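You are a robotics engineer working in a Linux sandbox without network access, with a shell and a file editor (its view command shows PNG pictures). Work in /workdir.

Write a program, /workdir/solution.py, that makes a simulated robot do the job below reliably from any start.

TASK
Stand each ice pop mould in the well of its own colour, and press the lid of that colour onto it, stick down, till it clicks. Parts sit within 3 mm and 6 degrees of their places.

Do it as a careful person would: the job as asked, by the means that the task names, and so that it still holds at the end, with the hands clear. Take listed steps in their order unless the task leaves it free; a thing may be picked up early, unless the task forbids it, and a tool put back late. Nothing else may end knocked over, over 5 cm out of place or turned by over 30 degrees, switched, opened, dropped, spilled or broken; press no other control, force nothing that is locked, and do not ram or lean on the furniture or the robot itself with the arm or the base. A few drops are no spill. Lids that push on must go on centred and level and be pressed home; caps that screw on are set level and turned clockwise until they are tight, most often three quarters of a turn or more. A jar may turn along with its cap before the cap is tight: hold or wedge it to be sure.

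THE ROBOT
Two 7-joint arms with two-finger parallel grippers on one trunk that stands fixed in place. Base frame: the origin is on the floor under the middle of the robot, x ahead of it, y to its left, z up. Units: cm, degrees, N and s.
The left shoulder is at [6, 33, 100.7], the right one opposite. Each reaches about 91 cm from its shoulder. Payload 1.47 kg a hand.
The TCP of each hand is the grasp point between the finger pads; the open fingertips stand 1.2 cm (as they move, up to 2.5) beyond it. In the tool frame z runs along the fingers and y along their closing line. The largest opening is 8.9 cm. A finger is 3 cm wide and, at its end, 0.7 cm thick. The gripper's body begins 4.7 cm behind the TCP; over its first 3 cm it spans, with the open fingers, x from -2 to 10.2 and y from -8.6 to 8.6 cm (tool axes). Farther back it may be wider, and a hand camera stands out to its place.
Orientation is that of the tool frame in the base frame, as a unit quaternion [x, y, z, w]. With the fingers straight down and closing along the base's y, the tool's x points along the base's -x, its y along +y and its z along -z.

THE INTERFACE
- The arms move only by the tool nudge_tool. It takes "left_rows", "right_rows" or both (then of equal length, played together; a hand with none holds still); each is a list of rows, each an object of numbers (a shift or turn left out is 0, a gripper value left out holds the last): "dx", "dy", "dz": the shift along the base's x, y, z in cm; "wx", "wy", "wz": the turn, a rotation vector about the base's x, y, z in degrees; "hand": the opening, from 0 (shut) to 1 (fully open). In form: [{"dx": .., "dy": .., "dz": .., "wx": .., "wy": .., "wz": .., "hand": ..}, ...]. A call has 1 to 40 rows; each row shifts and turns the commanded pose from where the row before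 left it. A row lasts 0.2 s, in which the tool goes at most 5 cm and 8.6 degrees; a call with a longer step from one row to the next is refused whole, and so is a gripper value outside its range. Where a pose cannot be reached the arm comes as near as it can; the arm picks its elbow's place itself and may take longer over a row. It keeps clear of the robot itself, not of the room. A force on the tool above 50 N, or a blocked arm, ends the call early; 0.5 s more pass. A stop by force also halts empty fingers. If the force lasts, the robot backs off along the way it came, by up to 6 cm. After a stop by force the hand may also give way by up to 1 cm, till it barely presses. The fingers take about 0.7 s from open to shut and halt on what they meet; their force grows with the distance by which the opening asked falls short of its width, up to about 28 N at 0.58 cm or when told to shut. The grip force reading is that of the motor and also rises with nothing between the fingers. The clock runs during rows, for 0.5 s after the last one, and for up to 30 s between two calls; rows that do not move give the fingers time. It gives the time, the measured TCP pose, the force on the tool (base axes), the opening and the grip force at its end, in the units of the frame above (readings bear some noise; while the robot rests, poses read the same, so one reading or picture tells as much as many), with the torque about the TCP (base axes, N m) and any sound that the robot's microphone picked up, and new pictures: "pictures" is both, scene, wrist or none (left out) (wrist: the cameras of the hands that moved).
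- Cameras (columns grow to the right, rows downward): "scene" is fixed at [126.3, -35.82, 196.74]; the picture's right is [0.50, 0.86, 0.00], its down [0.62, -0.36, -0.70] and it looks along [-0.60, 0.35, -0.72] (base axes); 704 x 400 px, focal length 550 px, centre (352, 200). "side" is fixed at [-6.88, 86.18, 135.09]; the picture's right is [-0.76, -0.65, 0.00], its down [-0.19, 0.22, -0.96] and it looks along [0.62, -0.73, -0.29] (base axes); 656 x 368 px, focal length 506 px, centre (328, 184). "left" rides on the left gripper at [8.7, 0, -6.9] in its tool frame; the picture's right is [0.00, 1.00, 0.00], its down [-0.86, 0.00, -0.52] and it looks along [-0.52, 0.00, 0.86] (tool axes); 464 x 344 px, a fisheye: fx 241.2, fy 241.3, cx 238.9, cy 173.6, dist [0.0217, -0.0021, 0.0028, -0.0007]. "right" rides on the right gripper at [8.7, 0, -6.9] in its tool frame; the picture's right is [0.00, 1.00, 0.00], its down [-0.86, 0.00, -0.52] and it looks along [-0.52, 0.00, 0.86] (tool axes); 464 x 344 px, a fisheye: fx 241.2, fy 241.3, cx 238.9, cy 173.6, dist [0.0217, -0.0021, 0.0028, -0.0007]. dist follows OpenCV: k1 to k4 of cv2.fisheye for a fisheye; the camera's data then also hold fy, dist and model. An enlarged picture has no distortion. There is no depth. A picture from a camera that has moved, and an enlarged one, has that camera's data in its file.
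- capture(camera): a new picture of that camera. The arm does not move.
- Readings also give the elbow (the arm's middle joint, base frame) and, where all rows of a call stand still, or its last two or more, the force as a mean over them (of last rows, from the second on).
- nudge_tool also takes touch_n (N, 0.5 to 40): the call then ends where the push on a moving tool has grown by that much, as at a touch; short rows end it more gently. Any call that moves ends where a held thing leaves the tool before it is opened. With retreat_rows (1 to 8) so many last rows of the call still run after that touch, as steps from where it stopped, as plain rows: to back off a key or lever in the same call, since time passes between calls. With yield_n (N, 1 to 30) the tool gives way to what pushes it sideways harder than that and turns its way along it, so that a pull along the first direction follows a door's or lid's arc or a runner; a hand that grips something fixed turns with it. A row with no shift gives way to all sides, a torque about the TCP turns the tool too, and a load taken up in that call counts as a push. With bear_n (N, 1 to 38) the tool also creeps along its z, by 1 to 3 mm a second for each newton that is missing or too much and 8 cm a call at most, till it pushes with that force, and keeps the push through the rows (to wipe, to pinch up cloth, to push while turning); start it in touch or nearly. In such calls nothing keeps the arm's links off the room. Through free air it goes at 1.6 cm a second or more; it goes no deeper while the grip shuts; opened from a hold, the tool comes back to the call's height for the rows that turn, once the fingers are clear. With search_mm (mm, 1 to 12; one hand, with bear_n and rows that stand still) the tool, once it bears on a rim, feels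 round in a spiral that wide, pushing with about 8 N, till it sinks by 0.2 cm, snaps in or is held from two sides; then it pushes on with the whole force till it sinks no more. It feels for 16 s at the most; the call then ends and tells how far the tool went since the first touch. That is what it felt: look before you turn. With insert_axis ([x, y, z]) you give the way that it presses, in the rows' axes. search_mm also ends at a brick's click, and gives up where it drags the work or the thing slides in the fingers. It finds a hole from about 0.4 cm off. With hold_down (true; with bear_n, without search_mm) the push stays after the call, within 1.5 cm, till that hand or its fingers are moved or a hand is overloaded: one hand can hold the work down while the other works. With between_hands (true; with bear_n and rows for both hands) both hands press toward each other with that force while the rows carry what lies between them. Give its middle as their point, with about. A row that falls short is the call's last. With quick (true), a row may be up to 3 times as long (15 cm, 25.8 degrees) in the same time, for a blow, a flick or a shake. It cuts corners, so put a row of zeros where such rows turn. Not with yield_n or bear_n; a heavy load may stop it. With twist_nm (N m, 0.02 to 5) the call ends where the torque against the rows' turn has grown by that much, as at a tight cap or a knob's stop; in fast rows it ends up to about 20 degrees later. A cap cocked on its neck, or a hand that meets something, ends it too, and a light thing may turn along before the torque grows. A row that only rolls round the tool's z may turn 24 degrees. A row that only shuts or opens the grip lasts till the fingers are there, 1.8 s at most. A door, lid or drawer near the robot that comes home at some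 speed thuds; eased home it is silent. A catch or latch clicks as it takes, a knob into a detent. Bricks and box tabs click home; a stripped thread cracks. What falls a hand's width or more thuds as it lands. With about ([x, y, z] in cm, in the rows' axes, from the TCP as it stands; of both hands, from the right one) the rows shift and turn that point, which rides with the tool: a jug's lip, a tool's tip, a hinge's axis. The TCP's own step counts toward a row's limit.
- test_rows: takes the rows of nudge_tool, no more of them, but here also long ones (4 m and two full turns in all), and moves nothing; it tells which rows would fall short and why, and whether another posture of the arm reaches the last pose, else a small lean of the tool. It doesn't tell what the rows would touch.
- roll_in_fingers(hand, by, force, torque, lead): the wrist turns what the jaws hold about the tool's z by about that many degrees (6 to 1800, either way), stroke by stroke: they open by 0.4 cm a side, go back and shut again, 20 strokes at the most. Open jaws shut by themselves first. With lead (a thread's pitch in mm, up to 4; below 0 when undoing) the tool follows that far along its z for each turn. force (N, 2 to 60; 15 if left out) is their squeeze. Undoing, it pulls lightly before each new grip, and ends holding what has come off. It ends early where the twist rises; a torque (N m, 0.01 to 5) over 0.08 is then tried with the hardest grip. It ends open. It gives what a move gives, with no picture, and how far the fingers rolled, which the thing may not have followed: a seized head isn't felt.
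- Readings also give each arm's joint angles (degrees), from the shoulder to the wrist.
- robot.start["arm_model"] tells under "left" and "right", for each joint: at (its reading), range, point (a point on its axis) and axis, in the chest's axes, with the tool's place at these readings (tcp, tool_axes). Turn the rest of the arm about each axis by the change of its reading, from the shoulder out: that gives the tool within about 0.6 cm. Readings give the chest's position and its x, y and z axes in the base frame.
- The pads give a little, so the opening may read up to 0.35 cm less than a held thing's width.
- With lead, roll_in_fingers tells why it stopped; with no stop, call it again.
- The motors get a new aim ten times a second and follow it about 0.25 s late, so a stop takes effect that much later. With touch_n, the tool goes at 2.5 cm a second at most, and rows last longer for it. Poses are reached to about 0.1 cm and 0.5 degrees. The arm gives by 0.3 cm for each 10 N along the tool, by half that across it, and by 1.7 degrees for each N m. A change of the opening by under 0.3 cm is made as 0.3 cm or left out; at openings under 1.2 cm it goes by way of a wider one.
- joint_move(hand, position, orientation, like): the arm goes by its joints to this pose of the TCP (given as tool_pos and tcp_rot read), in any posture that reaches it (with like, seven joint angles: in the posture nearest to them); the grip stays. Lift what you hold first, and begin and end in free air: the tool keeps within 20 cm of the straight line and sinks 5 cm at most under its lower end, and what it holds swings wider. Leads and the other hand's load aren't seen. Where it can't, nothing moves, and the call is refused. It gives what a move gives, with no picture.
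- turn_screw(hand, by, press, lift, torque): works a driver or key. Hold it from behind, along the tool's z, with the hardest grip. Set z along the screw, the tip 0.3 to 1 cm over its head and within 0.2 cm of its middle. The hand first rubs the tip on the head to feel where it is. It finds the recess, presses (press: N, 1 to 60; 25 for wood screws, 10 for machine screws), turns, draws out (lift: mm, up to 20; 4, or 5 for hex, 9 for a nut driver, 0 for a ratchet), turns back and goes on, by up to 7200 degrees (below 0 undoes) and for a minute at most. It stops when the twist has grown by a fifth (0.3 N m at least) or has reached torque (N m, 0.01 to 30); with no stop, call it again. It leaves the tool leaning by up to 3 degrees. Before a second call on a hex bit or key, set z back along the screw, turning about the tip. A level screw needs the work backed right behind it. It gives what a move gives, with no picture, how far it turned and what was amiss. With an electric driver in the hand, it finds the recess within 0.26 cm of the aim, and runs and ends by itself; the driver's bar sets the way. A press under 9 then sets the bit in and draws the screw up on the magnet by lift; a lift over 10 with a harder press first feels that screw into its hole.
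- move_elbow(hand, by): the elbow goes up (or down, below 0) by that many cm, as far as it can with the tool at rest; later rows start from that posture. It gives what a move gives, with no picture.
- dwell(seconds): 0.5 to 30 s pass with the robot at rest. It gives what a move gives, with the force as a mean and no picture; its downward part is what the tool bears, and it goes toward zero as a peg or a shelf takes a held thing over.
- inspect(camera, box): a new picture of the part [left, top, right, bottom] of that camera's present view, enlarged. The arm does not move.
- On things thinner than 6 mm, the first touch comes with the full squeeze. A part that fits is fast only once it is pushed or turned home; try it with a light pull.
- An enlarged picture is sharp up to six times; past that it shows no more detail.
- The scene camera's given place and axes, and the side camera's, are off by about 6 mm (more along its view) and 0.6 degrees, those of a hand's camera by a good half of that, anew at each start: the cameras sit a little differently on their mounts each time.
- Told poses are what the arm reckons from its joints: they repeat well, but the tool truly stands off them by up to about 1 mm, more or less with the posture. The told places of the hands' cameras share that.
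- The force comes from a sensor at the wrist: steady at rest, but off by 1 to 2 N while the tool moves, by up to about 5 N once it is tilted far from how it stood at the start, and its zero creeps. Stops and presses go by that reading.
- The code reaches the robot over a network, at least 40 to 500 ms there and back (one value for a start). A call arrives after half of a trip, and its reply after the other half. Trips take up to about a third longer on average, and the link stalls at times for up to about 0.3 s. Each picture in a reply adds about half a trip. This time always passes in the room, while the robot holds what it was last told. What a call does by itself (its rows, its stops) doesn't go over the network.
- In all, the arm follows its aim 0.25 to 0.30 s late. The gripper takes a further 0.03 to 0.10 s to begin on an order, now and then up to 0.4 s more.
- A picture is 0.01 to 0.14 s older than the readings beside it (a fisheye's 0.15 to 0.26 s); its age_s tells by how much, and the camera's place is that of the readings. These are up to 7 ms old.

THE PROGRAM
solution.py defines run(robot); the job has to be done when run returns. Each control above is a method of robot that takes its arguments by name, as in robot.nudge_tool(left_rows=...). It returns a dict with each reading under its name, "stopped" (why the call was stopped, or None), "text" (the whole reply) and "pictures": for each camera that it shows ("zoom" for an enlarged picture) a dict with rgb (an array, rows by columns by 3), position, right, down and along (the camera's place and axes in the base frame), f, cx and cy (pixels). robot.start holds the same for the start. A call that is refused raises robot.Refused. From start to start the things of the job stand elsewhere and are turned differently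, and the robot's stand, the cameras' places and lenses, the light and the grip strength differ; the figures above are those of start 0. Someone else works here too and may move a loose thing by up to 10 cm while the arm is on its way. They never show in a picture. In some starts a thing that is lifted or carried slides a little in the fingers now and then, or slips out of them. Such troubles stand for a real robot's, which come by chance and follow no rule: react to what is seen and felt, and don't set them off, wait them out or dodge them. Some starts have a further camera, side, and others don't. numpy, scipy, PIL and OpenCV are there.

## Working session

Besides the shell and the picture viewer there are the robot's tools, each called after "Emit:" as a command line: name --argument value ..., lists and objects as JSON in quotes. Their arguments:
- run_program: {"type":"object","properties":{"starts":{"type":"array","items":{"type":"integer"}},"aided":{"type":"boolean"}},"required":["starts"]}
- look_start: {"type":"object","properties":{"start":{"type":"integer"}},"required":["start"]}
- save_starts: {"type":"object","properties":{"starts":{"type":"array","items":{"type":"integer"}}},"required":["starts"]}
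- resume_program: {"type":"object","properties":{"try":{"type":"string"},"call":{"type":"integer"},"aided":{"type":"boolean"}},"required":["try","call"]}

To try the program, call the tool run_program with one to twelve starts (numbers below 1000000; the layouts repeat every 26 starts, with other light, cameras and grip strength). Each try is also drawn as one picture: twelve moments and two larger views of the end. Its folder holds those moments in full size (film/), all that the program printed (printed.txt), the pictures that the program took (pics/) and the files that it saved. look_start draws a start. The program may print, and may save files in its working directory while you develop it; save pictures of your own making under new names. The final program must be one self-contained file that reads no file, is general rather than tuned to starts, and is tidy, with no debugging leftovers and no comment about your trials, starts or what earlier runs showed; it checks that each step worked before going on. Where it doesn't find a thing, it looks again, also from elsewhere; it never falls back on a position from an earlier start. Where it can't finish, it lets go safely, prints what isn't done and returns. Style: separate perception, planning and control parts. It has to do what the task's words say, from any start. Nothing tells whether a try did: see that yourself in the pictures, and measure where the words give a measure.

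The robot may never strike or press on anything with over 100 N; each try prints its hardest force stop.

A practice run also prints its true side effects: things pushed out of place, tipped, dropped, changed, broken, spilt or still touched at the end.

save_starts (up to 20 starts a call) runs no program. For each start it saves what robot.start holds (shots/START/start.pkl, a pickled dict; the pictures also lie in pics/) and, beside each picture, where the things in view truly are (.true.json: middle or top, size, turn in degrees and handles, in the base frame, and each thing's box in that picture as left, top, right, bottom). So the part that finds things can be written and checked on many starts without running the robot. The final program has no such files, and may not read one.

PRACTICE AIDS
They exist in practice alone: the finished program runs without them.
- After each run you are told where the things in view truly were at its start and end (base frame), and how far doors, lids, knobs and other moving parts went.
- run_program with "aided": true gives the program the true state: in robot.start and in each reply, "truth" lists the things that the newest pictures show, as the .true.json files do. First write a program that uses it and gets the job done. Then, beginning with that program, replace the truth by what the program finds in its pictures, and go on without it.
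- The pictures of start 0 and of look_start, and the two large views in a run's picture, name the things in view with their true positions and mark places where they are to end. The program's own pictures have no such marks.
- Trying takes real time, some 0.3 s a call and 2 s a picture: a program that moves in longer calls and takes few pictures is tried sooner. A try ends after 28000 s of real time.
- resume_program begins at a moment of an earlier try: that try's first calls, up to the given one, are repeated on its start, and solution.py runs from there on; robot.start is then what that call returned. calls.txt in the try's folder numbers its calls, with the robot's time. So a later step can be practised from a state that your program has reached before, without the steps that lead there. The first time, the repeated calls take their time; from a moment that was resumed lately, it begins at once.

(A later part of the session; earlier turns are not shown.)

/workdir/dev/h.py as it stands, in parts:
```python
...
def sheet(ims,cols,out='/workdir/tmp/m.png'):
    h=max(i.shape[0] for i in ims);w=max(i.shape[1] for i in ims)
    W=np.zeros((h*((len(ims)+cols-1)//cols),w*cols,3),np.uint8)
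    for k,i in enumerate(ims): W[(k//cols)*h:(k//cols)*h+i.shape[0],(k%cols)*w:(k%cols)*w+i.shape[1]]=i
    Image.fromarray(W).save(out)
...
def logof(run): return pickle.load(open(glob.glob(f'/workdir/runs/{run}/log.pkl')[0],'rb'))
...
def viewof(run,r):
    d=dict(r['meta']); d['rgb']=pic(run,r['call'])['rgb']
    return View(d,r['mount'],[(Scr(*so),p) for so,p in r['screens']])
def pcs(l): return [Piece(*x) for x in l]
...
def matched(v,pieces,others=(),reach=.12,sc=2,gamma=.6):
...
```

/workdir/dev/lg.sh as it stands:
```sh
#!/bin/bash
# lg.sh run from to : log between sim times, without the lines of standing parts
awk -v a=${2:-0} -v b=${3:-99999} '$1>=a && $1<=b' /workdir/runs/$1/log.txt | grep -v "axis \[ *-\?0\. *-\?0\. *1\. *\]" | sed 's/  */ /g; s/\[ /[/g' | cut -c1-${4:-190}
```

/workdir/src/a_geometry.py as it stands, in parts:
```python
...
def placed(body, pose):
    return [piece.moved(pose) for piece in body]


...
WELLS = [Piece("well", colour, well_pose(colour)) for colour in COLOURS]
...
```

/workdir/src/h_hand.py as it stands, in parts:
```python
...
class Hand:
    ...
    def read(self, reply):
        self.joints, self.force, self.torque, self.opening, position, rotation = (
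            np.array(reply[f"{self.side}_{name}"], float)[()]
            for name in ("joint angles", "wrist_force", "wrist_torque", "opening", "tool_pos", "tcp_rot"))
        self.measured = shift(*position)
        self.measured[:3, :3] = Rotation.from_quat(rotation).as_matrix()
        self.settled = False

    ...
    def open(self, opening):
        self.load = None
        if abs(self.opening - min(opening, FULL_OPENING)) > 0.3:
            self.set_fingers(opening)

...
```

Emit:
run_program --starts '[3,7,82,83,87,89,91,93,104,110,112,114]'

```text
start 3: the program ran to its end; ended at 940 s after 466 calls; force stops 1, the hardest at 50 N; side effects: none; picture: runs/024_start3/film.png
truly, at the start (base frame, cm): 
truly, at the end (base frame, cm): ice pop stand middle [55.7, 7.2, 92.1], turned -99.0 degrees; ice pop mould middle [57.2, 16.0, 95.2], turned 81.0 degrees; ice pop mould middle [56.5, 11.6, 95.2], turned -99.0 degrees; ice pop mould middle [55.8, 7.3, 95.2], turned 80.0 degrees; ice pop mould middle [55.1, 2.9, 95.2], turned -99.0 degrees; ice pop mould middle [54.4, -1.4, 95.2], turned -99.0 degrees; ice pop lid middle [57.2, 16.0, 98.1], turned 81.0 degrees; ice pop lid middle [56.5, 11.6, 98.1], turned -100.0 degrees; ice pop lid middle [55.8, 7.3, 98.1], turned 80.0 degrees; ice pop lid middle [55.1, 2.9, 98.1], turned -99.0 degrees; ice pop lid middle [54.4, -1.4, 98.1], turned -99.0 degrees
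133 Setback: TEST knocked.
224 Setback: TEST dragged.
861 Setback: the green lid is no longer where it was.
940 All done.

start 7: the program ran to its end; ended at 754 s after 386 calls; force stops 0; side effects: none; picture: runs/024_start7/film.png
truly, at the start (base frame, cm): 
truly, at the end (base frame, cm): ice pop stand middle [56.0, -12.2, 92.1], turned -102.0 degrees; ice pop mould middle [57.7, -3.6, 95.2], turned -102.0 degrees; ice pop mould middle [56.9, -7.9, 95.2], turned 78.0 degrees; ice pop mould middle [55.9, -12.2, 95.2], turned -102.0 degrees; ice pop mould middle [55.0, -16.6, 95.2], turned -101.0 degrees; ice pop mould middle [54.2, -20.8, 95.2], turned 77.0 degrees; ice pop lid middle [57.7, -3.6, 98.1], turned -102.0 degrees; ice pop lid middle [56.9, -7.9, 98.1], turned 78.0 degrees; ice pop lid middle [55.9, -12.2, 98.1], turned -102.0 degrees; ice pop lid middle [55.0, -16.6, 98.1], turned -100.0 degrees; ice pop lid middle [54.2, -20.8, 98.1], turned 77.0 degrees
119 Setback: TEST knocked.
176 Setback: the red lid is no longer where it was.
193 Setback: TEST dragged.
754 All done.

start 82: the program ran to its end; ended at 551 s after 305 calls; force stops 0; side effects: none; picture: runs/024_start82/film.png
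truly, at the start (base frame, cm): 
truly, at the end (base frame, cm): ice pop stand middle [52.2, 1.1, 92.1], turned -106.0 degrees; ice pop mould middle [54.5, 9.6, 95.2], turned -107.0 degrees; ice pop mould middle [53.3, 5.3, 95.2], turned -106.0 degrees; ice pop mould middle [52.2, 1.1, 95.2], turned -106.0 degrees; ice pop mould middle [50.9, -3.2, 95.2], turned 74.0 degrees; ice pop mould middle [49.8, -7.4, 95.2], turned 74.0 degrees; ice pop lid middle [54.5, 9.6, 98.1], turned -107.0 degrees; ice pop lid middle [53.3, 5.3, 98.1], turned -106.0 degrees; ice pop lid middle [52.2, 1.1, 98.1], turned 74.0 degrees; ice pop lid middle [50.9, -3.2, 98.1], turned -105.0 degrees; ice pop lid middle [49.8, -7.4, 98.1], turned 74.0 degrees
551 All done.

start 83: the program ran to its end; ended at 819 s after 430 calls; force stops 0; side effects: none; picture: runs/024_start83/film.png
truly, at the start (base frame, cm): 
truly, at the end (base frame, cm): ice pop stand middle [59.0, -16.9, 92.1], turned -178.0 degrees; ice pop mould middle [67.8, -16.5, 95.2], turned -177.0 degrees; ice pop mould middle [63.4, -16.7, 95.2], turned -178.0 degrees; ice pop mould middle [59.0, -16.8, 95.2], turned -178.0 degrees; ice pop mould middle [54.6, -17.1, 95.2], turned -178.0 degrees; ice pop mould middle [50.2, -17.2, 95.2], turned -177.0 degrees; ice pop lid middle [67.8, -16.5, 98.1], turned -177.0 degrees; ice pop lid middle [63.4, -16.7, 98.1], turned -179.0 degrees; ice pop lid middle [59.0, -16.8, 98.1], turned -177.0 degrees; ice pop lid middle [54.6, -17.1, 98.1], turned -178.0 degrees; ice pop lid middle [50.2, -17.2, 98.1], turned -176.0 degrees
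36 Setback: the right camera's views of the rack don't agree.
306 Setback: the red mould met something 3.5 cm too high.
322 Setback: the red mould met something 0.7 cm too high.
343 Setback: the red mould met something 1.0 cm too high.
652 Setback: the pink lid didn't click.
818 All done.

start 87: the program ran to its end; ended at 604 s after 329 calls; force stops 0; side effects: none; picture: runs/024_start87/film.png
truly, at the start (base frame, cm): 
truly, at the end (base frame, cm): ice pop stand middle [68.6, -1.5, 92.1], turned -109.0 degrees; ice pop mould middle [71.4, 6.9, 95.2], turned -110.0 degrees; ice pop mould middle [70.0, 2.7, 95.2], turned -109.0 degrees; ice pop mould middle [68.6, -1.4, 95.2], turned -109.0 degrees; ice pop mould middle [67.1, -5.6, 95.2], turned 71.0 degrees; ice pop mould middle [65.8, -9.8, 95.2], turned -109.0 degrees; ice pop lid middle [71.4, 6.9, 98.1], turned 70.0 degrees; ice pop lid middle [70.0, 2.7, 98.1], turned 71.0 degrees; ice pop lid middle [68.6, -1.4, 98.1], turned 71.0 degrees; ice pop lid middle [67.1, -5.6, 98.1], turned -110.0 degrees; ice pop lid middle [65.8, -9.8, 98.1], turned 71.0 degrees
299 Setback: the blue lid slipped out of the right hand.
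603 All done.

start 89: the program ran to its end; ended at 894 s after 415 calls; force stops 0; side effects: none; picture: runs/024_start89/film.png
truly, at the start (base frame, cm): 
truly, at the end (base frame, cm): ice pop stand middle [64.3, -14.1, 92.1], turned -134.0 degrees; ice pop mould middle [70.4, -7.8, 95.2], turned -134.0 degrees; ice pop mould middle [67.4, -11.0, 95.2], turned -134.0 degrees; ice pop mould middle [64.3, -14.0, 95.2], turned 47.0 degrees; ice pop mould middle [61.2, -17.3, 95.2], turned 46.0 degrees; ice pop mould middle [58.1, -20.4, 95.2], turned 46.0 degrees; ice pop lid middle [70.4, -7.8, 98.1], turned 46.0 degrees; ice pop lid middle [67.3, -11.0, 98.1], turned 46.0 degrees; ice pop lid middle [64.3, -14.0, 98.1], turned 47.0 degrees; ice pop lid middle [61.2, -17.3, 98.1], turned 46.0 degrees; ice pop lid middle [58.1, -20.4, 98.1], turned 46.0 degrees
241 Setback: the red mould slipped out of the right hand.
299 Setback: the red mould slipped out of the left hand.
510 Setback: the red lid slipped out of the right hand.
893 All done.

start 91: the program ran to its end; ended at 554 s after 301 calls; force stops 0; side effects: none; picture: runs/024_start91/film.png
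truly, at the start (base frame, cm): 
truly, at the end (base frame, cm): ice pop stand middle [63.9, -1.0, 92.1], turned 36.0 degrees; ice pop mould middle [56.8, -6.1, 95.2], turned 36.0 degrees; ice pop mould middle [60.3, -3.6, 95.2], turned -144.0 degrees; ice pop mould middle [63.8, -0.9, 95.2], turned 36.0 degrees; ice pop mould middle [67.4, 1.6, 95.2], turned -144.0 degrees; ice pop mould middle [71.0, 4.2, 95.2], turned -144.0 degrees; ice pop lid middle [56.8, -6.1, 98.1], turned -145.0 degrees; ice pop lid middle [60.3, -3.6, 98.1], turned 36.0 degrees; ice pop lid middle [63.8, -0.9, 98.1], turned 36.0 degrees; ice pop lid middle [67.4, 1.6, 98.1], turned 36.0 degrees; ice pop lid middle [71.0, 4.2, 98.1], turned 36.0 degrees
553 All done.

start 93: the program ran to its end; ended at 534 s after 291 calls; force stops 0; side effects: none; picture: runs/024_start93/film.png
truly, at the start (base frame, cm): 
truly, at the end (base frame, cm): ice pop stand middle [54.1, -0.5, 92.1], turned -52.0 degrees; ice pop mould middle [48.7, 6.4, 95.2], turned 128.0 degrees; ice pop mould middle [51.4, 3.0, 95.2], turned 128.0 degrees; ice pop mould middle [54.1, -0.4, 95.2], turned 128.0 degrees; ice pop mould middle [56.8, -3.9, 95.2], turned -52.0 degrees; ice pop mould middle [59.5, -7.3, 95.2], turned -52.0 degrees; ice pop lid middle [48.7, 6.4, 98.1], turned 128.0 degrees; ice pop lid middle [51.4, 3.0, 98.1], turned 128.0 degrees; ice pop lid middle [54.1, -0.4, 98.1], turned 129.0 degrees; ice pop lid middle [56.8, -3.9, 98.1], turned 129.0 degrees; ice pop lid middle [59.5, -7.3, 98.1], turned -51.0 degrees; peppercorn cup middle [68.5, -63.0, 91.5], turned -180.0 degrees; mixing bowl middle [76.0, -45.0, 93.0], turned 90.0 degrees
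533 All done.

start 104: the program ran to its end; ended at 620 s after 308 calls; force stops 0; side effects: none; picture: runs/024_start104/film.png
truly, at the start (base frame, cm): 
truly, at the end (base frame, cm): ice pop stand middle [52.5, 6.0, 92.1], turned -94.0 degrees; ice pop mould middle [53.2, 14.7, 95.2], turned -94.0 degrees; ice pop mould middle [52.7, 10.4, 95.2], turned 86.0 degrees; ice pop mould middle [52.4, 6.0, 95.2], turned 86.0 degrees; ice pop mould middle [52.2, 1.6, 95.2], turned 86.0 degrees; ice pop mould middle [51.8, -2.7, 95.2], turned 86.0 degrees; ice pop lid middle [53.2, 14.7, 98.1], turned 86.0 degrees; ice pop lid middle [52.7, 10.4, 98.1], turned -94.0 degrees; ice pop lid middle [52.4, 6.0, 98.1], turned -95.0 degrees; ice pop lid middle [52.2, 1.6, 98.1], turned 86.0 degrees; ice pop lid middle [51.8, -2.7, 98.1], turned -95.0 degrees; peppercorn cup middle [73.5, -53.0, 91.5], turned -180.0 degrees
381 Setback: the red lid isn't seen in its place.
620 All done.

start 110: the program ran to its end; ended at 600 s after 292 calls; force stops 0; side effects: none; picture: runs/024_start110/film.png
truly, at the start (base frame, cm): 
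truly, at the end (base frame, cm): ice pop stand middle [52.8, 3.5, 92.1], turned 116.0 degrees; ice pop mould middle [56.7, -4.4, 95.2], turned 116.0 degrees; ice pop mould middle [54.8, -0.5, 95.2], turned -64.0 degrees; ice pop mould middle [52.8, 3.4, 95.2], turned -64.0 degrees; ice pop mould middle [50.9, 7.4, 95.2], turned 116.0 degrees; ice pop mould middle [48.9, 11.4, 95.2], turned -64.0 degrees; ice pop lid middle [56.7, -4.4, 98.1], turned 116.0 degrees; ice pop lid middle [54.8, -0.5, 98.1], turned 116.0 degrees; ice pop lid middle [52.8, 3.4, 98.1], turned -64.0 degrees; ice pop lid middle [50.9, 7.4, 98.1], turned -64.0 degrees; ice pop lid middle [48.9, 11.4, 98.1], turned 116.0 degrees
599 All done.

start 112: the program ran to its end; ended at 510 s after 288 calls; force stops 0; side effects: none; picture: runs/024_start112/film.png
truly, at the start (base frame, cm): 
truly, at the end (base frame, cm): ice pop stand middle [62.9, -1.9, 92.1], turned 52.0 degrees; ice pop mould middle [57.4, -8.7, 95.2], turned 51.0 degrees; ice pop mould middle [60.1, -5.3, 95.2], turned 52.0 degrees; ice pop mould middle [62.9, -1.9, 95.2], turned -128.0 degrees; ice pop mould middle [65.6, 1.6, 95.2], turned -128.0 degrees; ice pop mould middle [68.4, 5.0, 95.2], turned -128.0 degrees; ice pop lid middle [57.4, -8.7, 98.1], turned 51.0 degrees; ice pop lid middle [60.1, -5.3, 98.1], turned 52.0 degrees; ice pop lid middle [62.9, -1.9, 98.1], turned 52.0 degrees; ice pop lid middle [65.6, 1.6, 98.1], turned 52.0 degrees; ice pop lid middle [68.4, 5.0, 98.1], turned 52.0 degrees
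509 All done.

start 114: the program ran to its end; ended at 608 s after 288 calls; force stops 0; side effects: none; picture: runs/024_start114/film.png
truly, at the start (base frame, cm): 
truly, at the end (base frame, cm): ice pop stand middle [57.7, -1.7, 92.1], turned 30.0 degrees; ice pop mould middle [50.0, -6.0, 95.2], turned 30.0 degrees; ice pop mould middle [53.9, -3.9, 95.2], turned 30.0 degrees; ice pop mould middle [57.7, -1.7, 95.2], turned 30.0 degrees; ice pop mould middle [61.5, 0.5, 95.2], turned 30.0 degrees; ice pop mould middle [65.4, 2.7, 95.2], turned 30.0 degrees; ice pop lid middle [50.0, -6.0, 98.1], turned 31.0 degrees; ice pop lid middle [53.9, -3.9, 98.1], turned 30.0 degrees; ice pop lid middle [57.7, -1.7, 98.1], turned 30.0 degrees; ice pop lid middle [61.5, 0.5, 98.1], turned 30.0 degrees; ice pop lid middle [65.4, 2.7, 98.1], turned 30.0 degrees
607 All done.
```

```bash
cd /workdir; dev/lg.sh 024_start3 70 260 170 | grep -v "parts:" | head -50; echo; grep -n "  ! " runs/024_start3/log.txt | grep -v snap | cut -c1-250; echo; dev/lg.sh 024_start7 70 215 170 | grep -v "parts:" | head -40
```

```text
 84.0 c37 loose ('lid', 'pink') p16 (array([54.8 , -18.08, 94.72]), 'moved', array([0. , 0. , -0.12]), 'turned 3', 'axis', array([0., 0., 1.])) 0.74/0.96 cpu 0.1
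 87.7 c38 KNOCK ('lid', 'pink') [0.33 0.95 -0. ] 1.16029701452714
 91.8 c42 loose ('lid', 'blue') p18 (array([53.93, -9.4 , 94.72]), 'moved', array([-0.04, -0.08, -0.12]), 'turned 3', 'axis', array([0., -0., 1.])) 0.75/0.94 cpu 0.1
 95.0 c43 KNOCK ('lid', 'blue') [-0.04 1. 0. ] -99.82329996779232
 98.6 c47 loose ('lid', 'green') p20 (array([72.08, -8.69, 94.8 ]), 'moved', array([0.04, -0.01, -0.04]), 'turned 1', 'axis', array([-0., 0., 1.])) 0.87/0.83 cpu 0.1
 101.4 c48 KNOCK ('lid', 'green') [0.07 -1. 0. ] 7.170825834045378
 109.8 c54 loose ('lid', 'yellow') p22 (array([66.49, -2.84, 94.76]), 'moved', array([0.03, -0.02, -0.08]), 'turned 1', 'axis', array([0., 0., 1.])) 0.69/0.94 0.69/0.94 c
 113.9 c55 KNOCK ('lid', 'yellow') [-0.23 0.97 -0. ] 4.026576051131129
 123.1 c61 loose ('lid', 'red') p24 (array([64.01, -9.34, 94.8 ]), 'moved', array([0.04, -0.02, -0.04]), 'turned 3', 'axis', array([0., 0., 1.])) 0.65/0.89 0.65/0.89 cpu 
 126.6 c62 KNOCK ('lid', 'red') [0.38 -0.92 0. ] 9.348179059673425
 133.8 c65 Setback: TEST knocked.
 149.2 c77 ('lid', 'green') [71.67 -9.44 91.07] axis [0.2 -0.96 0.21] yaw 12
 149.2 c77 ('lid', 'yellow') [66.53 -2.6 91.07] axis [-0.23 0.95 0.21] yaw -167
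 149.2 c77 ('lid', 'red') [64.03 -9.47 91.07] axis [0.37 -0.91 0.21] yaw 22
 149.2 c77 PLAN ('lid', 'green') Drag ('right', array([72.03, -10.21, 95.05]), array([0.76, 0.44, 0.47]), array([0.41, 0.23, -0.88]), array([-2. , 3.46])) cpu 2.4
 171.4 c80 loose ('lid', 'green') p31 (array([72.42, -13.92, 91.72]), 'moved', array([-0. , -0.01, -0.1 ]), 'turned 1', 'axis', array([0.21, -0.95, 0.21])) 0.81/0.91 cpu 
 177.9 c83 feel left 1.76 off [0.04 -0.02 1.76 0.29 0.11 0. ]
 179.2 c84 set_on F [2. 0.9 3.6]
 181.1 c85 dragged [69.97 -6.8 94.51 -162.37 -44.02 -39.86] F [0.4 -0.1 -0.2]
 182.6 c87 PLAN ('lid', 'yellow') Drag ('right', array([67.04, -1.33, 94.93]), array([0.84, 0.48, 0.26]), array([0.22, 0.13, -0.97]), array([-2. , 3.46])) cpu 4.4
 189.0 c90 loose ('lid', 'yellow') p34 (array([65.66, 1.8 , 91.72]), 'moved', array([-0.04, -0.02, -0.1 ]), 'turned 0', 'axis', array([-0.22, 0.95, 0.21])) 0.75/0.99 cpu 
 195.4 c93 feel left 1.73 off [-0.01 0.08 1.72 -0.45 -0.15 0.45]
 196.6 c94 set_on F [0.4 0.2 4.1]
 198.0 c95 ! nudge_tool [] stopped in row 4 (right hand): the force on the tool passed its limit at 50 N (the readings are from after the stop); the commanded pose is now
 198.0 c95 dragged [66. 0.08 94.89 -168.7 -44.51 -22.17] F [-1. -0.9 2.5]
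 199.6 c97 PLAN ('lid', 'red') Drag ('right', array([64.36, -10.23, 94.72]), array([1., -0., -0.]), array([-0. , 0.26, -0.97]), array([-3.06, 2.57])) cpu 5.0
 206.4 c100 loose ('lid', 'red') p37 (array([65.26, -13.67, 91.67]), 'moved', array([0.02, -0.06, -0.15]), 'turned 1', 'axis', array([0.38, -0.9 , 0.21])) 0.69/0.97 0.69/
 220.2 c103 feel left 1.83 off [0.01 -0.03 1.83 -0.12 -0.16 -0.1 ]
 221.3 c104 set_on F [0.8 0.2 3.9]
 223.2 c105 dragged [61.21 -7.79 94.25 -164.82 -1. 0.5 ] F [0.5 0.2 -0.1]
 224.8 c107 Setback: TEST dragged.
 243.2 c119 ('lid', 'green') [71.4 -8.86 91.07] axis [0.23 -0.95 0.21] yaw 13
 243.2 c119 ('lid', 'yellow') [65.55 -1.15 91.07] axis [-0.2 0.96 0.21] yaw -168
 243.2 c119 ('lid', 'red') [63.64 -8.92 91.07] axis [0.37 -0.91 0.21] yaw 22
 243.2 c119 PLAN ('mould', 'pink') Fetch 0.63 left 2.76 [65.52 32.81 98.23] [0.13 -0.96 0.26] [0.03 -0.26 -0.97] [65.52 32.81 110.23] [-6. 26. 0. 62. 15. 92. -88.] cpu 1.

45: 198.0 c95   ! nudge_tool [] stopped in row 4 (right hand): the force on the tool passed its limit at 50 N (the readings are from after the stop); the commanded pose is now the measured one

 76.9 c37 loose ('lid', 'pink') p16 (array([53.89, -44.01, 94.73]), 'moved', array([0.06, -0.07, -0.14]), 'turned 3', 'axis', array([0., -0., 1.])) 0.74/0.96 cpu 0.1
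 80.3 c38 KNOCK ('lid', 'pink') [0.52 0.86 -0. ] 0.268360165627725
 84.8 c42 loose ('lid', 'blue') p18 (array([56.91, -34.66, 94.76]), 'moved', array([-0.05, 0.01, -0.11]), 'turned 6', 'axis', array([0., -0., 1.])) 0.71/0.92 cpu 0.1
 87.5 c43 KNOCK ('lid', 'blue') [0.07 1. 0. ] 1.4159908018239764
 90.5 c47 loose ('lid', 'green') p20 (array([69.49, -39.62, 94.82]), 'moved', array([0.11, -0.09, -0.05]), 'turned 4', 'axis', array([0., 0., 1.])) 0.81/0.93 cpu 0.1
 93.2 c48 KNOCK ('lid', 'green') [0.04 -1. 0. ] 12.628831015279058
 102.1 c54 loose ('lid', 'yellow') p22 (array([53.61, -28.38, 94.76]), 'moved', array([0.12, -0.06, -0.11]), 'turned 1', 'axis', array([0., -0., 1.])) 0.74/0.99 cpu 0.1
 105.0 c55 KNOCK ('lid', 'yellow') [0.34 0.94 0. ] 0.3275332961989032
 108.8 c59 loose ('lid', 'red') p24 (array([65. , -30.87, 94.85]), 'moved', array([-0.14, -0.03, -0.02]), 'turned 6', 'axis', array([0., 0., 1.])) 0.63/0.87 0.63/0.87 cpu
 112.6 c60 KNOCK ('lid', 'red') [0.46 -0.89 -0. ] 7.900483535595591
 119.7 c63 Setback: TEST knocked.
 134.9 c75 ('lid', 'green') [69.46 -39.87 91.1 ] axis [0.03 -0.98 0.21] yaw 2
 134.9 c75 ('lid', 'red') [65.58 -32.15 91.1 ] axis [0.45 -0.87 0.21] yaw 27
 134.9 c75 PLAN ('lid', 'green') Drag None cpu 5.5
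 134.9 c75 PLAN ('lid', 'red') Drag ('right', array([65.99, -32.93, 94.65]), array([-0.5 , 0.87, -0. ]), array([0., -0., -1.]), array([-1.22, 6.89])) cpu 2.5
 164.6 c78 loose ('lid', 'red') p31 (array([67.25, -35.98, 91.79]), 'moved', array([0.03, 0.08, -0.07]), 'turned 2', 'axis', array([0.48, -0.85, 0.21])) 0.77/0.68 cpu 0.1
 170.5 c81 feel left 1.82 off [0. 0.07 1.82 -0.11 -0.06 0.24]
 171.4 c82 set_on F [1.7 -0.1 3.5]
 174.6 c83 dragged [64.54 -25.91 94.29 -87.77 -157.02 -0. ] F [0. 0. -0.4]
 176.1 c85 Setback: the red lid is no longer where it was.
 193.6 c97 ('lid', 'green') [69.46 -39.87 91.1 ] axis [0.03 -0.98 0.21] yaw 2
 193.6 c97 ('lid', 'red') [65.52 -32.43 91.1 ] axis [0.51 -0.84 0.21] yaw 31
 193.6 c97 Setback: TEST dragged.
```

```bash
cd /workdir && grep calibrate runs/024_start83/log.txt | cut -c1-220; dev/lg.sh 024_start83 255 400 190 | head -70; echo; dev/lg.sh 024_start104 355 410 170 | head -30
```

```text
  36.4 c22 calibrate [-0.02 -0.3  -0.49 -0.18  0.16  0.29] [ 58.95 -16.29  90.02   0.06  -0.08 -90.08] 0.26 from [ 58.98 -16.28  90.15   0.     0.   -89.83]
  75.5 c44 calibrate [-0.   -0.39 -0.43 -0.29  0.12  0.12] [ 58.95 -16.31  90.     0.03  -0.09 -89.92] 0.32 from [ 58.98 -16.28  90.15   0.     0.   -89.83]
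  98.1 c55 calibrate [ 0.53  0.03  0.16 -0.21  0.06  0.07] [ 58.75 -16.36  89.97   0.04   0.07 -90.49] 0.66 from [ 59.23 -16.39  89.76   0.03  -0.09 -90.72]
 257.6 c130 PLAN ('mould', 'red') Visit 1.07 [67.86 -16.37 98.85] [-0.04 0.86 0.52] [-0.05 0.51 -0.86] [62.06 -17.93 109.82] [3. 20. 0. 75. 31. 87. -93.] cpu 0.8
 259.4 c133 measure_load ('mould', 'red') p57 [0.01 -0.01 -0.02 -0.79 0.13 0.4 ] 0.59 n7 cpu 0.4
 259.4 c133 load [0.01 -0.01 -0.02 -0.79 0.13 0.4 ]
 259.4 c134 measure_rack ('well', 'pink') p58 [-0.02 0. 0. 0. -0. 0.04] 0.51 n5 cpu 1.5
 264.8 c136 has_slid ('mould', 'red') p59 [-0.19 0.01 0.31 0.54 2.82 -0.12] 0.63 n7 cpu 0.4
 264.8 c136 SLID
 267.9 c137 PLAN ('mould', 'red') Visit 1.13 [67.86 -16.35 98.83] [-0.05 0.86 0.51] [-0.06 0.51 -0.86] [62.07 -17.91 109.8 ] [3. 21. 0. 74. 31. 88. -93.] cpu 0.8
 269.7 c140 measure_load ('mould', 'red') p61 [0.02 -0.03 -0.01 0.58 0.45 1.73] 0.58 n7 cpu 0.4
 269.7 c140 load [0.02 -0.03 -0.01 0.58 0.45 1.73]
 269.7 c141 measure_rack ('well', 'pink') p62 [0.02 -0.01 -0.01 0. -0. 0.01] 0.51 n5 cpu 1.4
 274.9 c143 has_slid ('mould', 'red') p63 [-0.21 0.05 0.32 0.24 2.41 -2.32] 0.66 n7 cpu 0.4
 274.9 c143 SLID
 277.8 c144 PLAN ('mould', 'red') Visit 1.02 [67.89 -16.38 98.81] [-0.08 0.86 0.51] [-0.05 0.51 -0.86] [62.09 -17.94 109.78] [3. 20. 0. 74. 30. 87. -95.] cpu 0.8
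 279.6 c147 measure_load ('mould', 'red') p65 [-0.03 0.01 0.03 0.51 0.06 -0.47] 0.59 n7 cpu 0.5
 279.6 c147 load [-0.03 0.01 0.03 0.51 0.06 -0.47]
 279.6 c148 measure_rack ('well', 'pink') p66 [-0.02 -0. -0.01 0. -0. -0.03] 0.49 n6 cpu 1.8
 285.1 c150 has_slid ('mould', 'red') p67 [-0.17 0.04 0.27 -0.29 2.37 -1.57] 0.56 n7 cpu 0.4
 289.4 c152 feel left 3.89 off [-0.07 -0.04 3.89 -0.25 0.08 -0.32]
 292.1 c154 feel left 4.16 off [0.06 -0.01 4.16 0.16 0.02 0.25]
 294.7 c156 feel left 4.01 off [0.01 -0.08 4.01 0.26 0.08 0.35]
 297.2 c158 feel left 4.13 off [0.01 0.04 4.13 -0.35 -0.03 -0.26]
 301.2 c161 feel left 3.66 off [0. 0.01 3.66 -0.14 -0.19 0.37]
 303.8 c163 feel left 4.15 off [-0.02 0. 4.15 -0.07 -0.43 -0.29]
 306.5 c165 feel left 4.01 off [0.07 -0. 4.01 -0.24 -0.16 -0.05]
 306.5 c165 Setback: the red mould met something 3.5 cm too high.
 308.4 c166 PLAN ('mould', 'red') Visit 3.15 [67.87 -16.35 98.84] [-0.07 0.86 0.51] [-0.04 0.51 -0.86] [67.87 -16.35 109.82] [4. 37. 0. 49. 31. 94. -89.] cpu 0.8
 310.6 c169 measure_load ('mould', 'red') p69 [-0.16 0.02 0.25 -0.32 2.24 -0.74] 0.55 n7 cpu 0.4
 310.6 c169 load [-0.16 0.02 0.25 -0.32 2.24 -0.74]
 310.6 c170 measure_rack ('well', 'pink') p70 [-0.07 -0.02 -0.02 0.01 0. 0.61] 0.52 n5 cpu 1.4
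 315.8 c172 has_slid ('mould', 'red') p71 [0. 0.01 0.01 0.26 -0.07 -0.82] 0.60 n7 cpu 0.4
 322.6 c175 feel left 1.15 off [0.03 -0.02 1.15 0.28 -0.31 0.02]
 322.6 c175 Setback: the red mould met something 0.7 cm too high.
 324.4 c176 PLAN ('mould', 'red') Visit 5.25 [67.84 -16.17 99.13] [-0.07 0.88 0.47] [-0.05 0.47 -0.88] [57.23 -19.06 110.1 ] [3. 9. 0. 88. 28. 85. -95.] cpu 0.7
 326.9 c179 measure_load ('mould', 'red') p73 [0.21 0.01 -0.31 -0.5 -2.85 -1.15] 0.55 n8 cpu 0.5
 326.9 c179 load [0.11 0. -0.15 0.02 -0.04 0.07]
 326.9 c180 measure_rack ('well', 'pink') p74 [0.15 0.13 0.05 0.01 0. 1.09] 0.57 n5 cpu 1.3
 332.6 c182 has_slid ('mould', 'red') p75 [-0.09 0.03 0.14 0.7 -0.05 -1.49] 0.62 n7 cpu 0.4
 336.9 c184 feel left 3.60 off [-0.03 -0.03 3.6 0.09 -0.3 0.37]
 343.3 c188 feel left 1.52 off [-0.01 0.02 1.52 -0.03 -0.01 0.19]
 343.3 c188 Setback: the red mould met something 1.0 cm too high.
 354.4 c192 feel left 0.78 off [0.12 0.07 0.76 -0.06 0.07 0.1 ]
 357.5 c194 PLAN ('mould', 'yellow') Fetch 1.25 right 2.76 [55.78 14.32 98.2 ] [0.89 0.39 0.26] [0.24 0.1 -0.97] [55.8 6.12 110.23] [40. 21. 0. 73. -4. 73. 17.] cpu 3.9
 364.2 c197 loose ('mould', 'yellow') p77 (array([55.75, 14.33, 94.23]), 'moved', array([-0.03, 0.01, 0.04]), 'turned 2', 'axis', array([0., -0., 1.])) 0.87/0.98 cpu 0.1
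 370.1 c199 feel left 0.00 off [0.08 0.02 0.05 -0.22 0.13 -0.19]
 371.4 c200 grip 2.73 of 2.76 [0.2 -0.1 0.2]
 374.8 c201 PLAN ('mould', 'yellow') Visit 0.75 [63.36 -16.3 99.26] [-0.03 0.97 0.26] [-0.01 0.26 -0.97] [63.36 -16.3 110.24] [10. 24. 0. 64. 15. 89. -82.] cpu 1.1
 378.7 c204 measure_load ('mould', 'yellow') p79 [0.02 -0.13 0.01 -0.55 0.22 -0.56] 0.57 n7 cpu 0.4
 378.7 c204 load [0.02 -0.13 0.01 -0.55 0.22 -0.56]
 378.7 c205 measure_rack ('well', 'pink') p80 [0.38 0.1 -0.04 0. 0. 0.57] 0.56 n5 cpu 1.4
 383.8 c207 has_slid ('mould', 'yellow') p81 [-0.01 -0. 0. -0.06 -0.13 0.11] 0.63 n7 cpu 0.4
 388.1 c208 feel left 0.59 off [0.01 -0.01 0.59 0.27 0.39 -0.05]
 391.0 c211 measure_seated ('mould', 'yellow') p82 [0.02 -0.05 0.06 0.34 0.02 -0.28] 0.92 n1 cpu 0.1
 391.0 c211 PLAN ('lid', 'green') Fetch 2.12 right 0.44 [61.04 -42. 98.6 ] [1. 0.02 -0. ] [-0. -0. -1.] [61.04 -39.83 110.59] [-7. 17. 0. 72. 0. 91. -8.] cpu 2.7
 397.0 c214 loose ('lid', 'green') p84 (array([61.01, -41.97, 94.76]), 'moved', array([-0.03, 0.03, -0.05]), 'turned 1', 'axis', array([0., 0., 1.])) 0.74/0.97 cpu 0.1

 359.4 c179 measure_load ('lid', 'red') p64 [-0.02 -0.02 0.14 0.03 0.1 -0.29] 0.61 n7 cpu 0.7
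 359.4 c179 load [0.01 -0.02 0.11 0.04 0.01 -0.08]
 359.4 c180 measure_seated ('mould', 'red') p65 [0. -0.06 -0.04 -0.28 -0.51 -0.22] 0.95 n1 cpu 0.1
 363.4 c182 has_slid ('lid', 'red') p66 [-0.05 -0.01 0.05 -0.09 0.22 -0.05] 0.57 n7 cpu 0.7
 368.3 c183 feel left 0.00 off [0.16 0.05 -0.06 0.01 0.06 -0.09]
 370.1 c184 probe left [0.03 -0.07 0.37] c [1.03 1.2 ] F [-1.2 1.3 11.1] open 3.76
 372.9 c186 probe left [-0. 0.08 -0.2 ] c [0.64 -0.01] F [-0.4 0. 3.8] open 3.76
 374.0 c187 press [53.22 14.73 102.44 122.08 -131.96 0.72] F [-0.7 0. 12.6] open 3.76
 375.2 c188 press [53.21 14.69 102.42 122.42 -131.96 0.72] F [-0.5 -0.4 22.6] open 3.76
 376.3 c189 ! nudge_tool ['heard: snap'] None
 376.3 c189 press [53.16 14.73 102.3 122.23 -132.13 0.9 ] F [-0.7 0.1 31.1] open 3.76
 377.6 c190 press [53.16 14.75 102.34 122.34 -131.88 0.72] F [-0.6 0. 2.6] open 3.76
 381.1 c193 measure_seated ('lid', 'red') p67 [0.08 -0.06 -0.07 0.36 -0.03 0.58] 0.40 n6 cpu 0.6
 381.1 c193 Setback: the red lid isn't seen in its place.
 398.1 c204 parts: missing [] seated [('lid', 'green'), ('lid', 'red'), ('mould', 'blue'), ('mould', 'green'), ('mould', 'pink'), ('mould', 'red'), ('mould', 'yellow')] c
 398.1 c204 PLAN ('lid', 'blue') Fetch 2.86 right 0.44 [54.54 -17.32 98.56] [0.99 -0.16 -0. ] [-0. 0. -1.] [59.36 -17.32 110.59] [16. 18. 0. 72. 0. 91. 26.] cpu 4.6
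```

```bash
cd /workdir; cat > tmp/q11.py <<'E'
exec(open('/workdir/dev/h.py').read())
run='024_start83'; L=logof(run); ims=[]
c=[r for r in L if r['what']=='calibrate'][1]
for vr in c['views'][:4]:
    v=viewof(run,vr); ims.append(cv2.resize(matched(v,placed(WELLS,c['result'][1]),[],gamma=1,sc=2),(460,460)))
for r in L:
    if r['what']=='measure' and r['views'][0]['call'] in(57,58,59,69):
        v=viewof(run,r['views'][0]); ims.append(cv2.resize(matched(v,placed(pcs(r['body']),r['result'][0]),pcs(r['others']),gamma=1,sc=2),(460,460)))
sheet(ims,4)
E
OMP_NUM_THREADS=1 python tmp/q11.py; dev/lg.sh 024_start83 98 259 170 | grep "PLAN\|measure_\|feel\|grip" | head -40
```

```text
 98.1 c55 PLAN ('mould', 'blue') Fetch 1.01 right 2.76 [63.49 -2.01 98.2 ] [0.7 -0.66 0.26] [0.19 -0.18 -0.97] [58.21 -4.86 110.2 ] [34. 22. 0. 68. -15. 87. 78.] cpu 2.1
 134.1 c61 feel left 0.00 off [-0.02 0.04 0.07 0.02 0.03 0.01]
 135.5 c62 grip 2.73 of 2.76 [-0.1 -0.3 -0.3]
 137.9 c63 PLAN ('mould', 'blue') Visit 0.35 [54.35 -16.33 99.23] [-0.01 -0.97 0.26] [-0. -0.26 -0.97] [54.35 -16.33 110.21] [26. 13. 0. 79. -13. 95. 116.] cpu 0.4
 141.0 c66 measure_load ('mould', 'blue') p28 [0.09 -0.14 0.02 -0.64 -0.27 -0.34] 0.76 n1 cpu 0.1
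 141.0 c67 measure_rack ('well', 'pink') p29 [-0.08 0.26 0.02 -0. 0. 0.53] 0.69 n5 cpu 0.9
 149.1 c70 feel left 0.51 off [0.01 -0.05 0.5 0.01 -0.1 -0.27]
 152.7 c73 measure_seated ('mould', 'blue') p31 [0.08 -0. 0. -0.04 -0.14 -0.28] 0.96 n1 cpu 0.1
 152.7 c73 PLAN ('mould', 'pink') Fetch 0.90 right 2.76 [55.48 -7.13 98.2 ] [0.55 -0.83 -0. ] [-0. 0. -1.] [55.48 -7.13 110.22] [28. 18. 0. 72. 0. 90. 84.] cpu 2.9
 165.2 c79 feel left 0.00 off [0.04 -0.05 -0.14 -0.28 0.35 0.2 ]
 166.6 c80 grip 2.73 of 2.76 [0.1 -0.1 0.2]
 168.4 c81 PLAN ('mould', 'pink') Visit 0.80 [50.22 -16.3 99.25] [0. -1. -0.] [-0. 0. -1.] [55.8 -16.3 110.23] [19. 10. 0. 82. 0. 88. 108.] cpu 0.8
 171.6 c84 measure_load ('mould', 'pink') p35 [-0.14 -0.11 -0.01 -0.36 0.16 -1.18] 0.65 n7 cpu 0.3
 171.6 c85 measure_rack ('well', 'pink') p36 [0.03 -0.03 0.02 0. 0. 0.2 ] 0.65 n5 cpu 0.8
 180.7 c88 feel left 0.37 off [0.07 0.07 0.35 -0.07 0.02 -0.19]
 185.0 c91 measure_seated ('mould', 'pink') p38 [0.06 0.07 -0.02 0.22 -0. -0.98] 0.97 n1 cpu 0.1
 185.0 c91 PLAN ('mould', 'green') Fetch 1.04 right 4.56 [51.22 4.61 98.2 ] [0.83 -0.49 0.26] [0.22 -0.13 -0.97] [55.8 4.61 110.24] [43. 29. 0. 57. -14. 89. 73.] cpu 4.5
 199.2 c97 feel left 0.00 off [-0. 0.03 -0.01 0.09 -0. 0.1 ]
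 201.2 c98 grip 4.51 of 4.56 [0.1 -0.1 0.1]
 204.5 c99 PLAN ('mould', 'green') Visit 0.09 [58.98 -16.32 99.27] [0.97 0. 0.26] [0.26 0. -0.97] [58.98 -16.32 110.24] [19. 4. 0. 95. -5. 67. 21.] cpu 0.9
 207.4 c102 measure_load ('mould', 'green') p42 [0.07 -0.14 -0. -0.25 -0.02 -0.35] 0.76 n1 cpu 0.1
 207.4 c103 measure_rack ('well', 'pink') p43 [-0.04 -0.04 -0. -0. -0. 0.16] 0.57 n5 cpu 1.0
 215.9 c106 feel left 0.55 off [0.03 0.01 0.55 0.15 0.05 0.07]
 218.8 c109 measure_seated ('mould', 'green') p45 [-0.01 -0.02 0.02 0.23 -0.06 -0. ] 0.98 n1 cpu 0.1
 218.8 c109 PLAN ('mould', 'red') Fetch 1.72 right 2.76 [66.82 11.62 98.2 ] [0.75 0.46 0.47] [0.4 0.24 -0.88] [57.95 5.11 110.23] [37. 12. 0. 91. -3. 50. 7.] cpu 3.3
 230.3 c114 feel left 0.00 off [-0.01 0.04 0.03 0.07 0.04 -0.08]
 231.9 c115 grip 2.75 of 2.76 [-0.2 -0.4 0.2]
 235.1 c116 PLAN ('mould', 'red') Visit 0.83 [67.74 -16.22 99.26] [-0.01 0.88 0.47] [-0. 0.47 -0.88] [61.95 -17.79 110.24] [4. 17. 0. 77. 28. 84. -89.] cpu 0.8
 238.7 c119 measure_load ('mould', 'red') p49 [0.23 -0.2 -0.33 -0.84 -2.97 2.41] 0.54 n8 cpu 0.5
 238.7 c120 measure_rack ('well', 'pink') p50 [0.1 -0.06 -0.02 0. 0. -0.1 ] 0.47 n6 cpu 1.8
 247.1 c123 PLAN ('mould', 'red') Visit 0.94 [67.88 -16.35 98.85] [-0.05 0.86 0.52] [-0.02 0.52 -0.86] [62.08 -17.91 109.82] [3. 18. 0. 78. 31. 85. -93.] cpu 0.9
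 249.1 c126 measure_load ('mould', 'red') p53 [-0. 0. 0.01 -1.63 -0.01 -0.08] 0.59 n7 cpu 0.4
 249.1 c127 measure_rack ('well', 'pink') p54 [0.01 -0.02 -0.01 0. -0. -0.04] 0.49 n6 cpu 1.7
 257.6 c130 PLAN ('mould', 'red') Visit 1.07 [67.86 -16.37 98.85] [-0.04 0.86 0.52] [-0.05 0.51 -0.86] [62.06 -17.93 109.82] [3. 20. 0. 75. 31. 87. -93.] cpu 0.8
```

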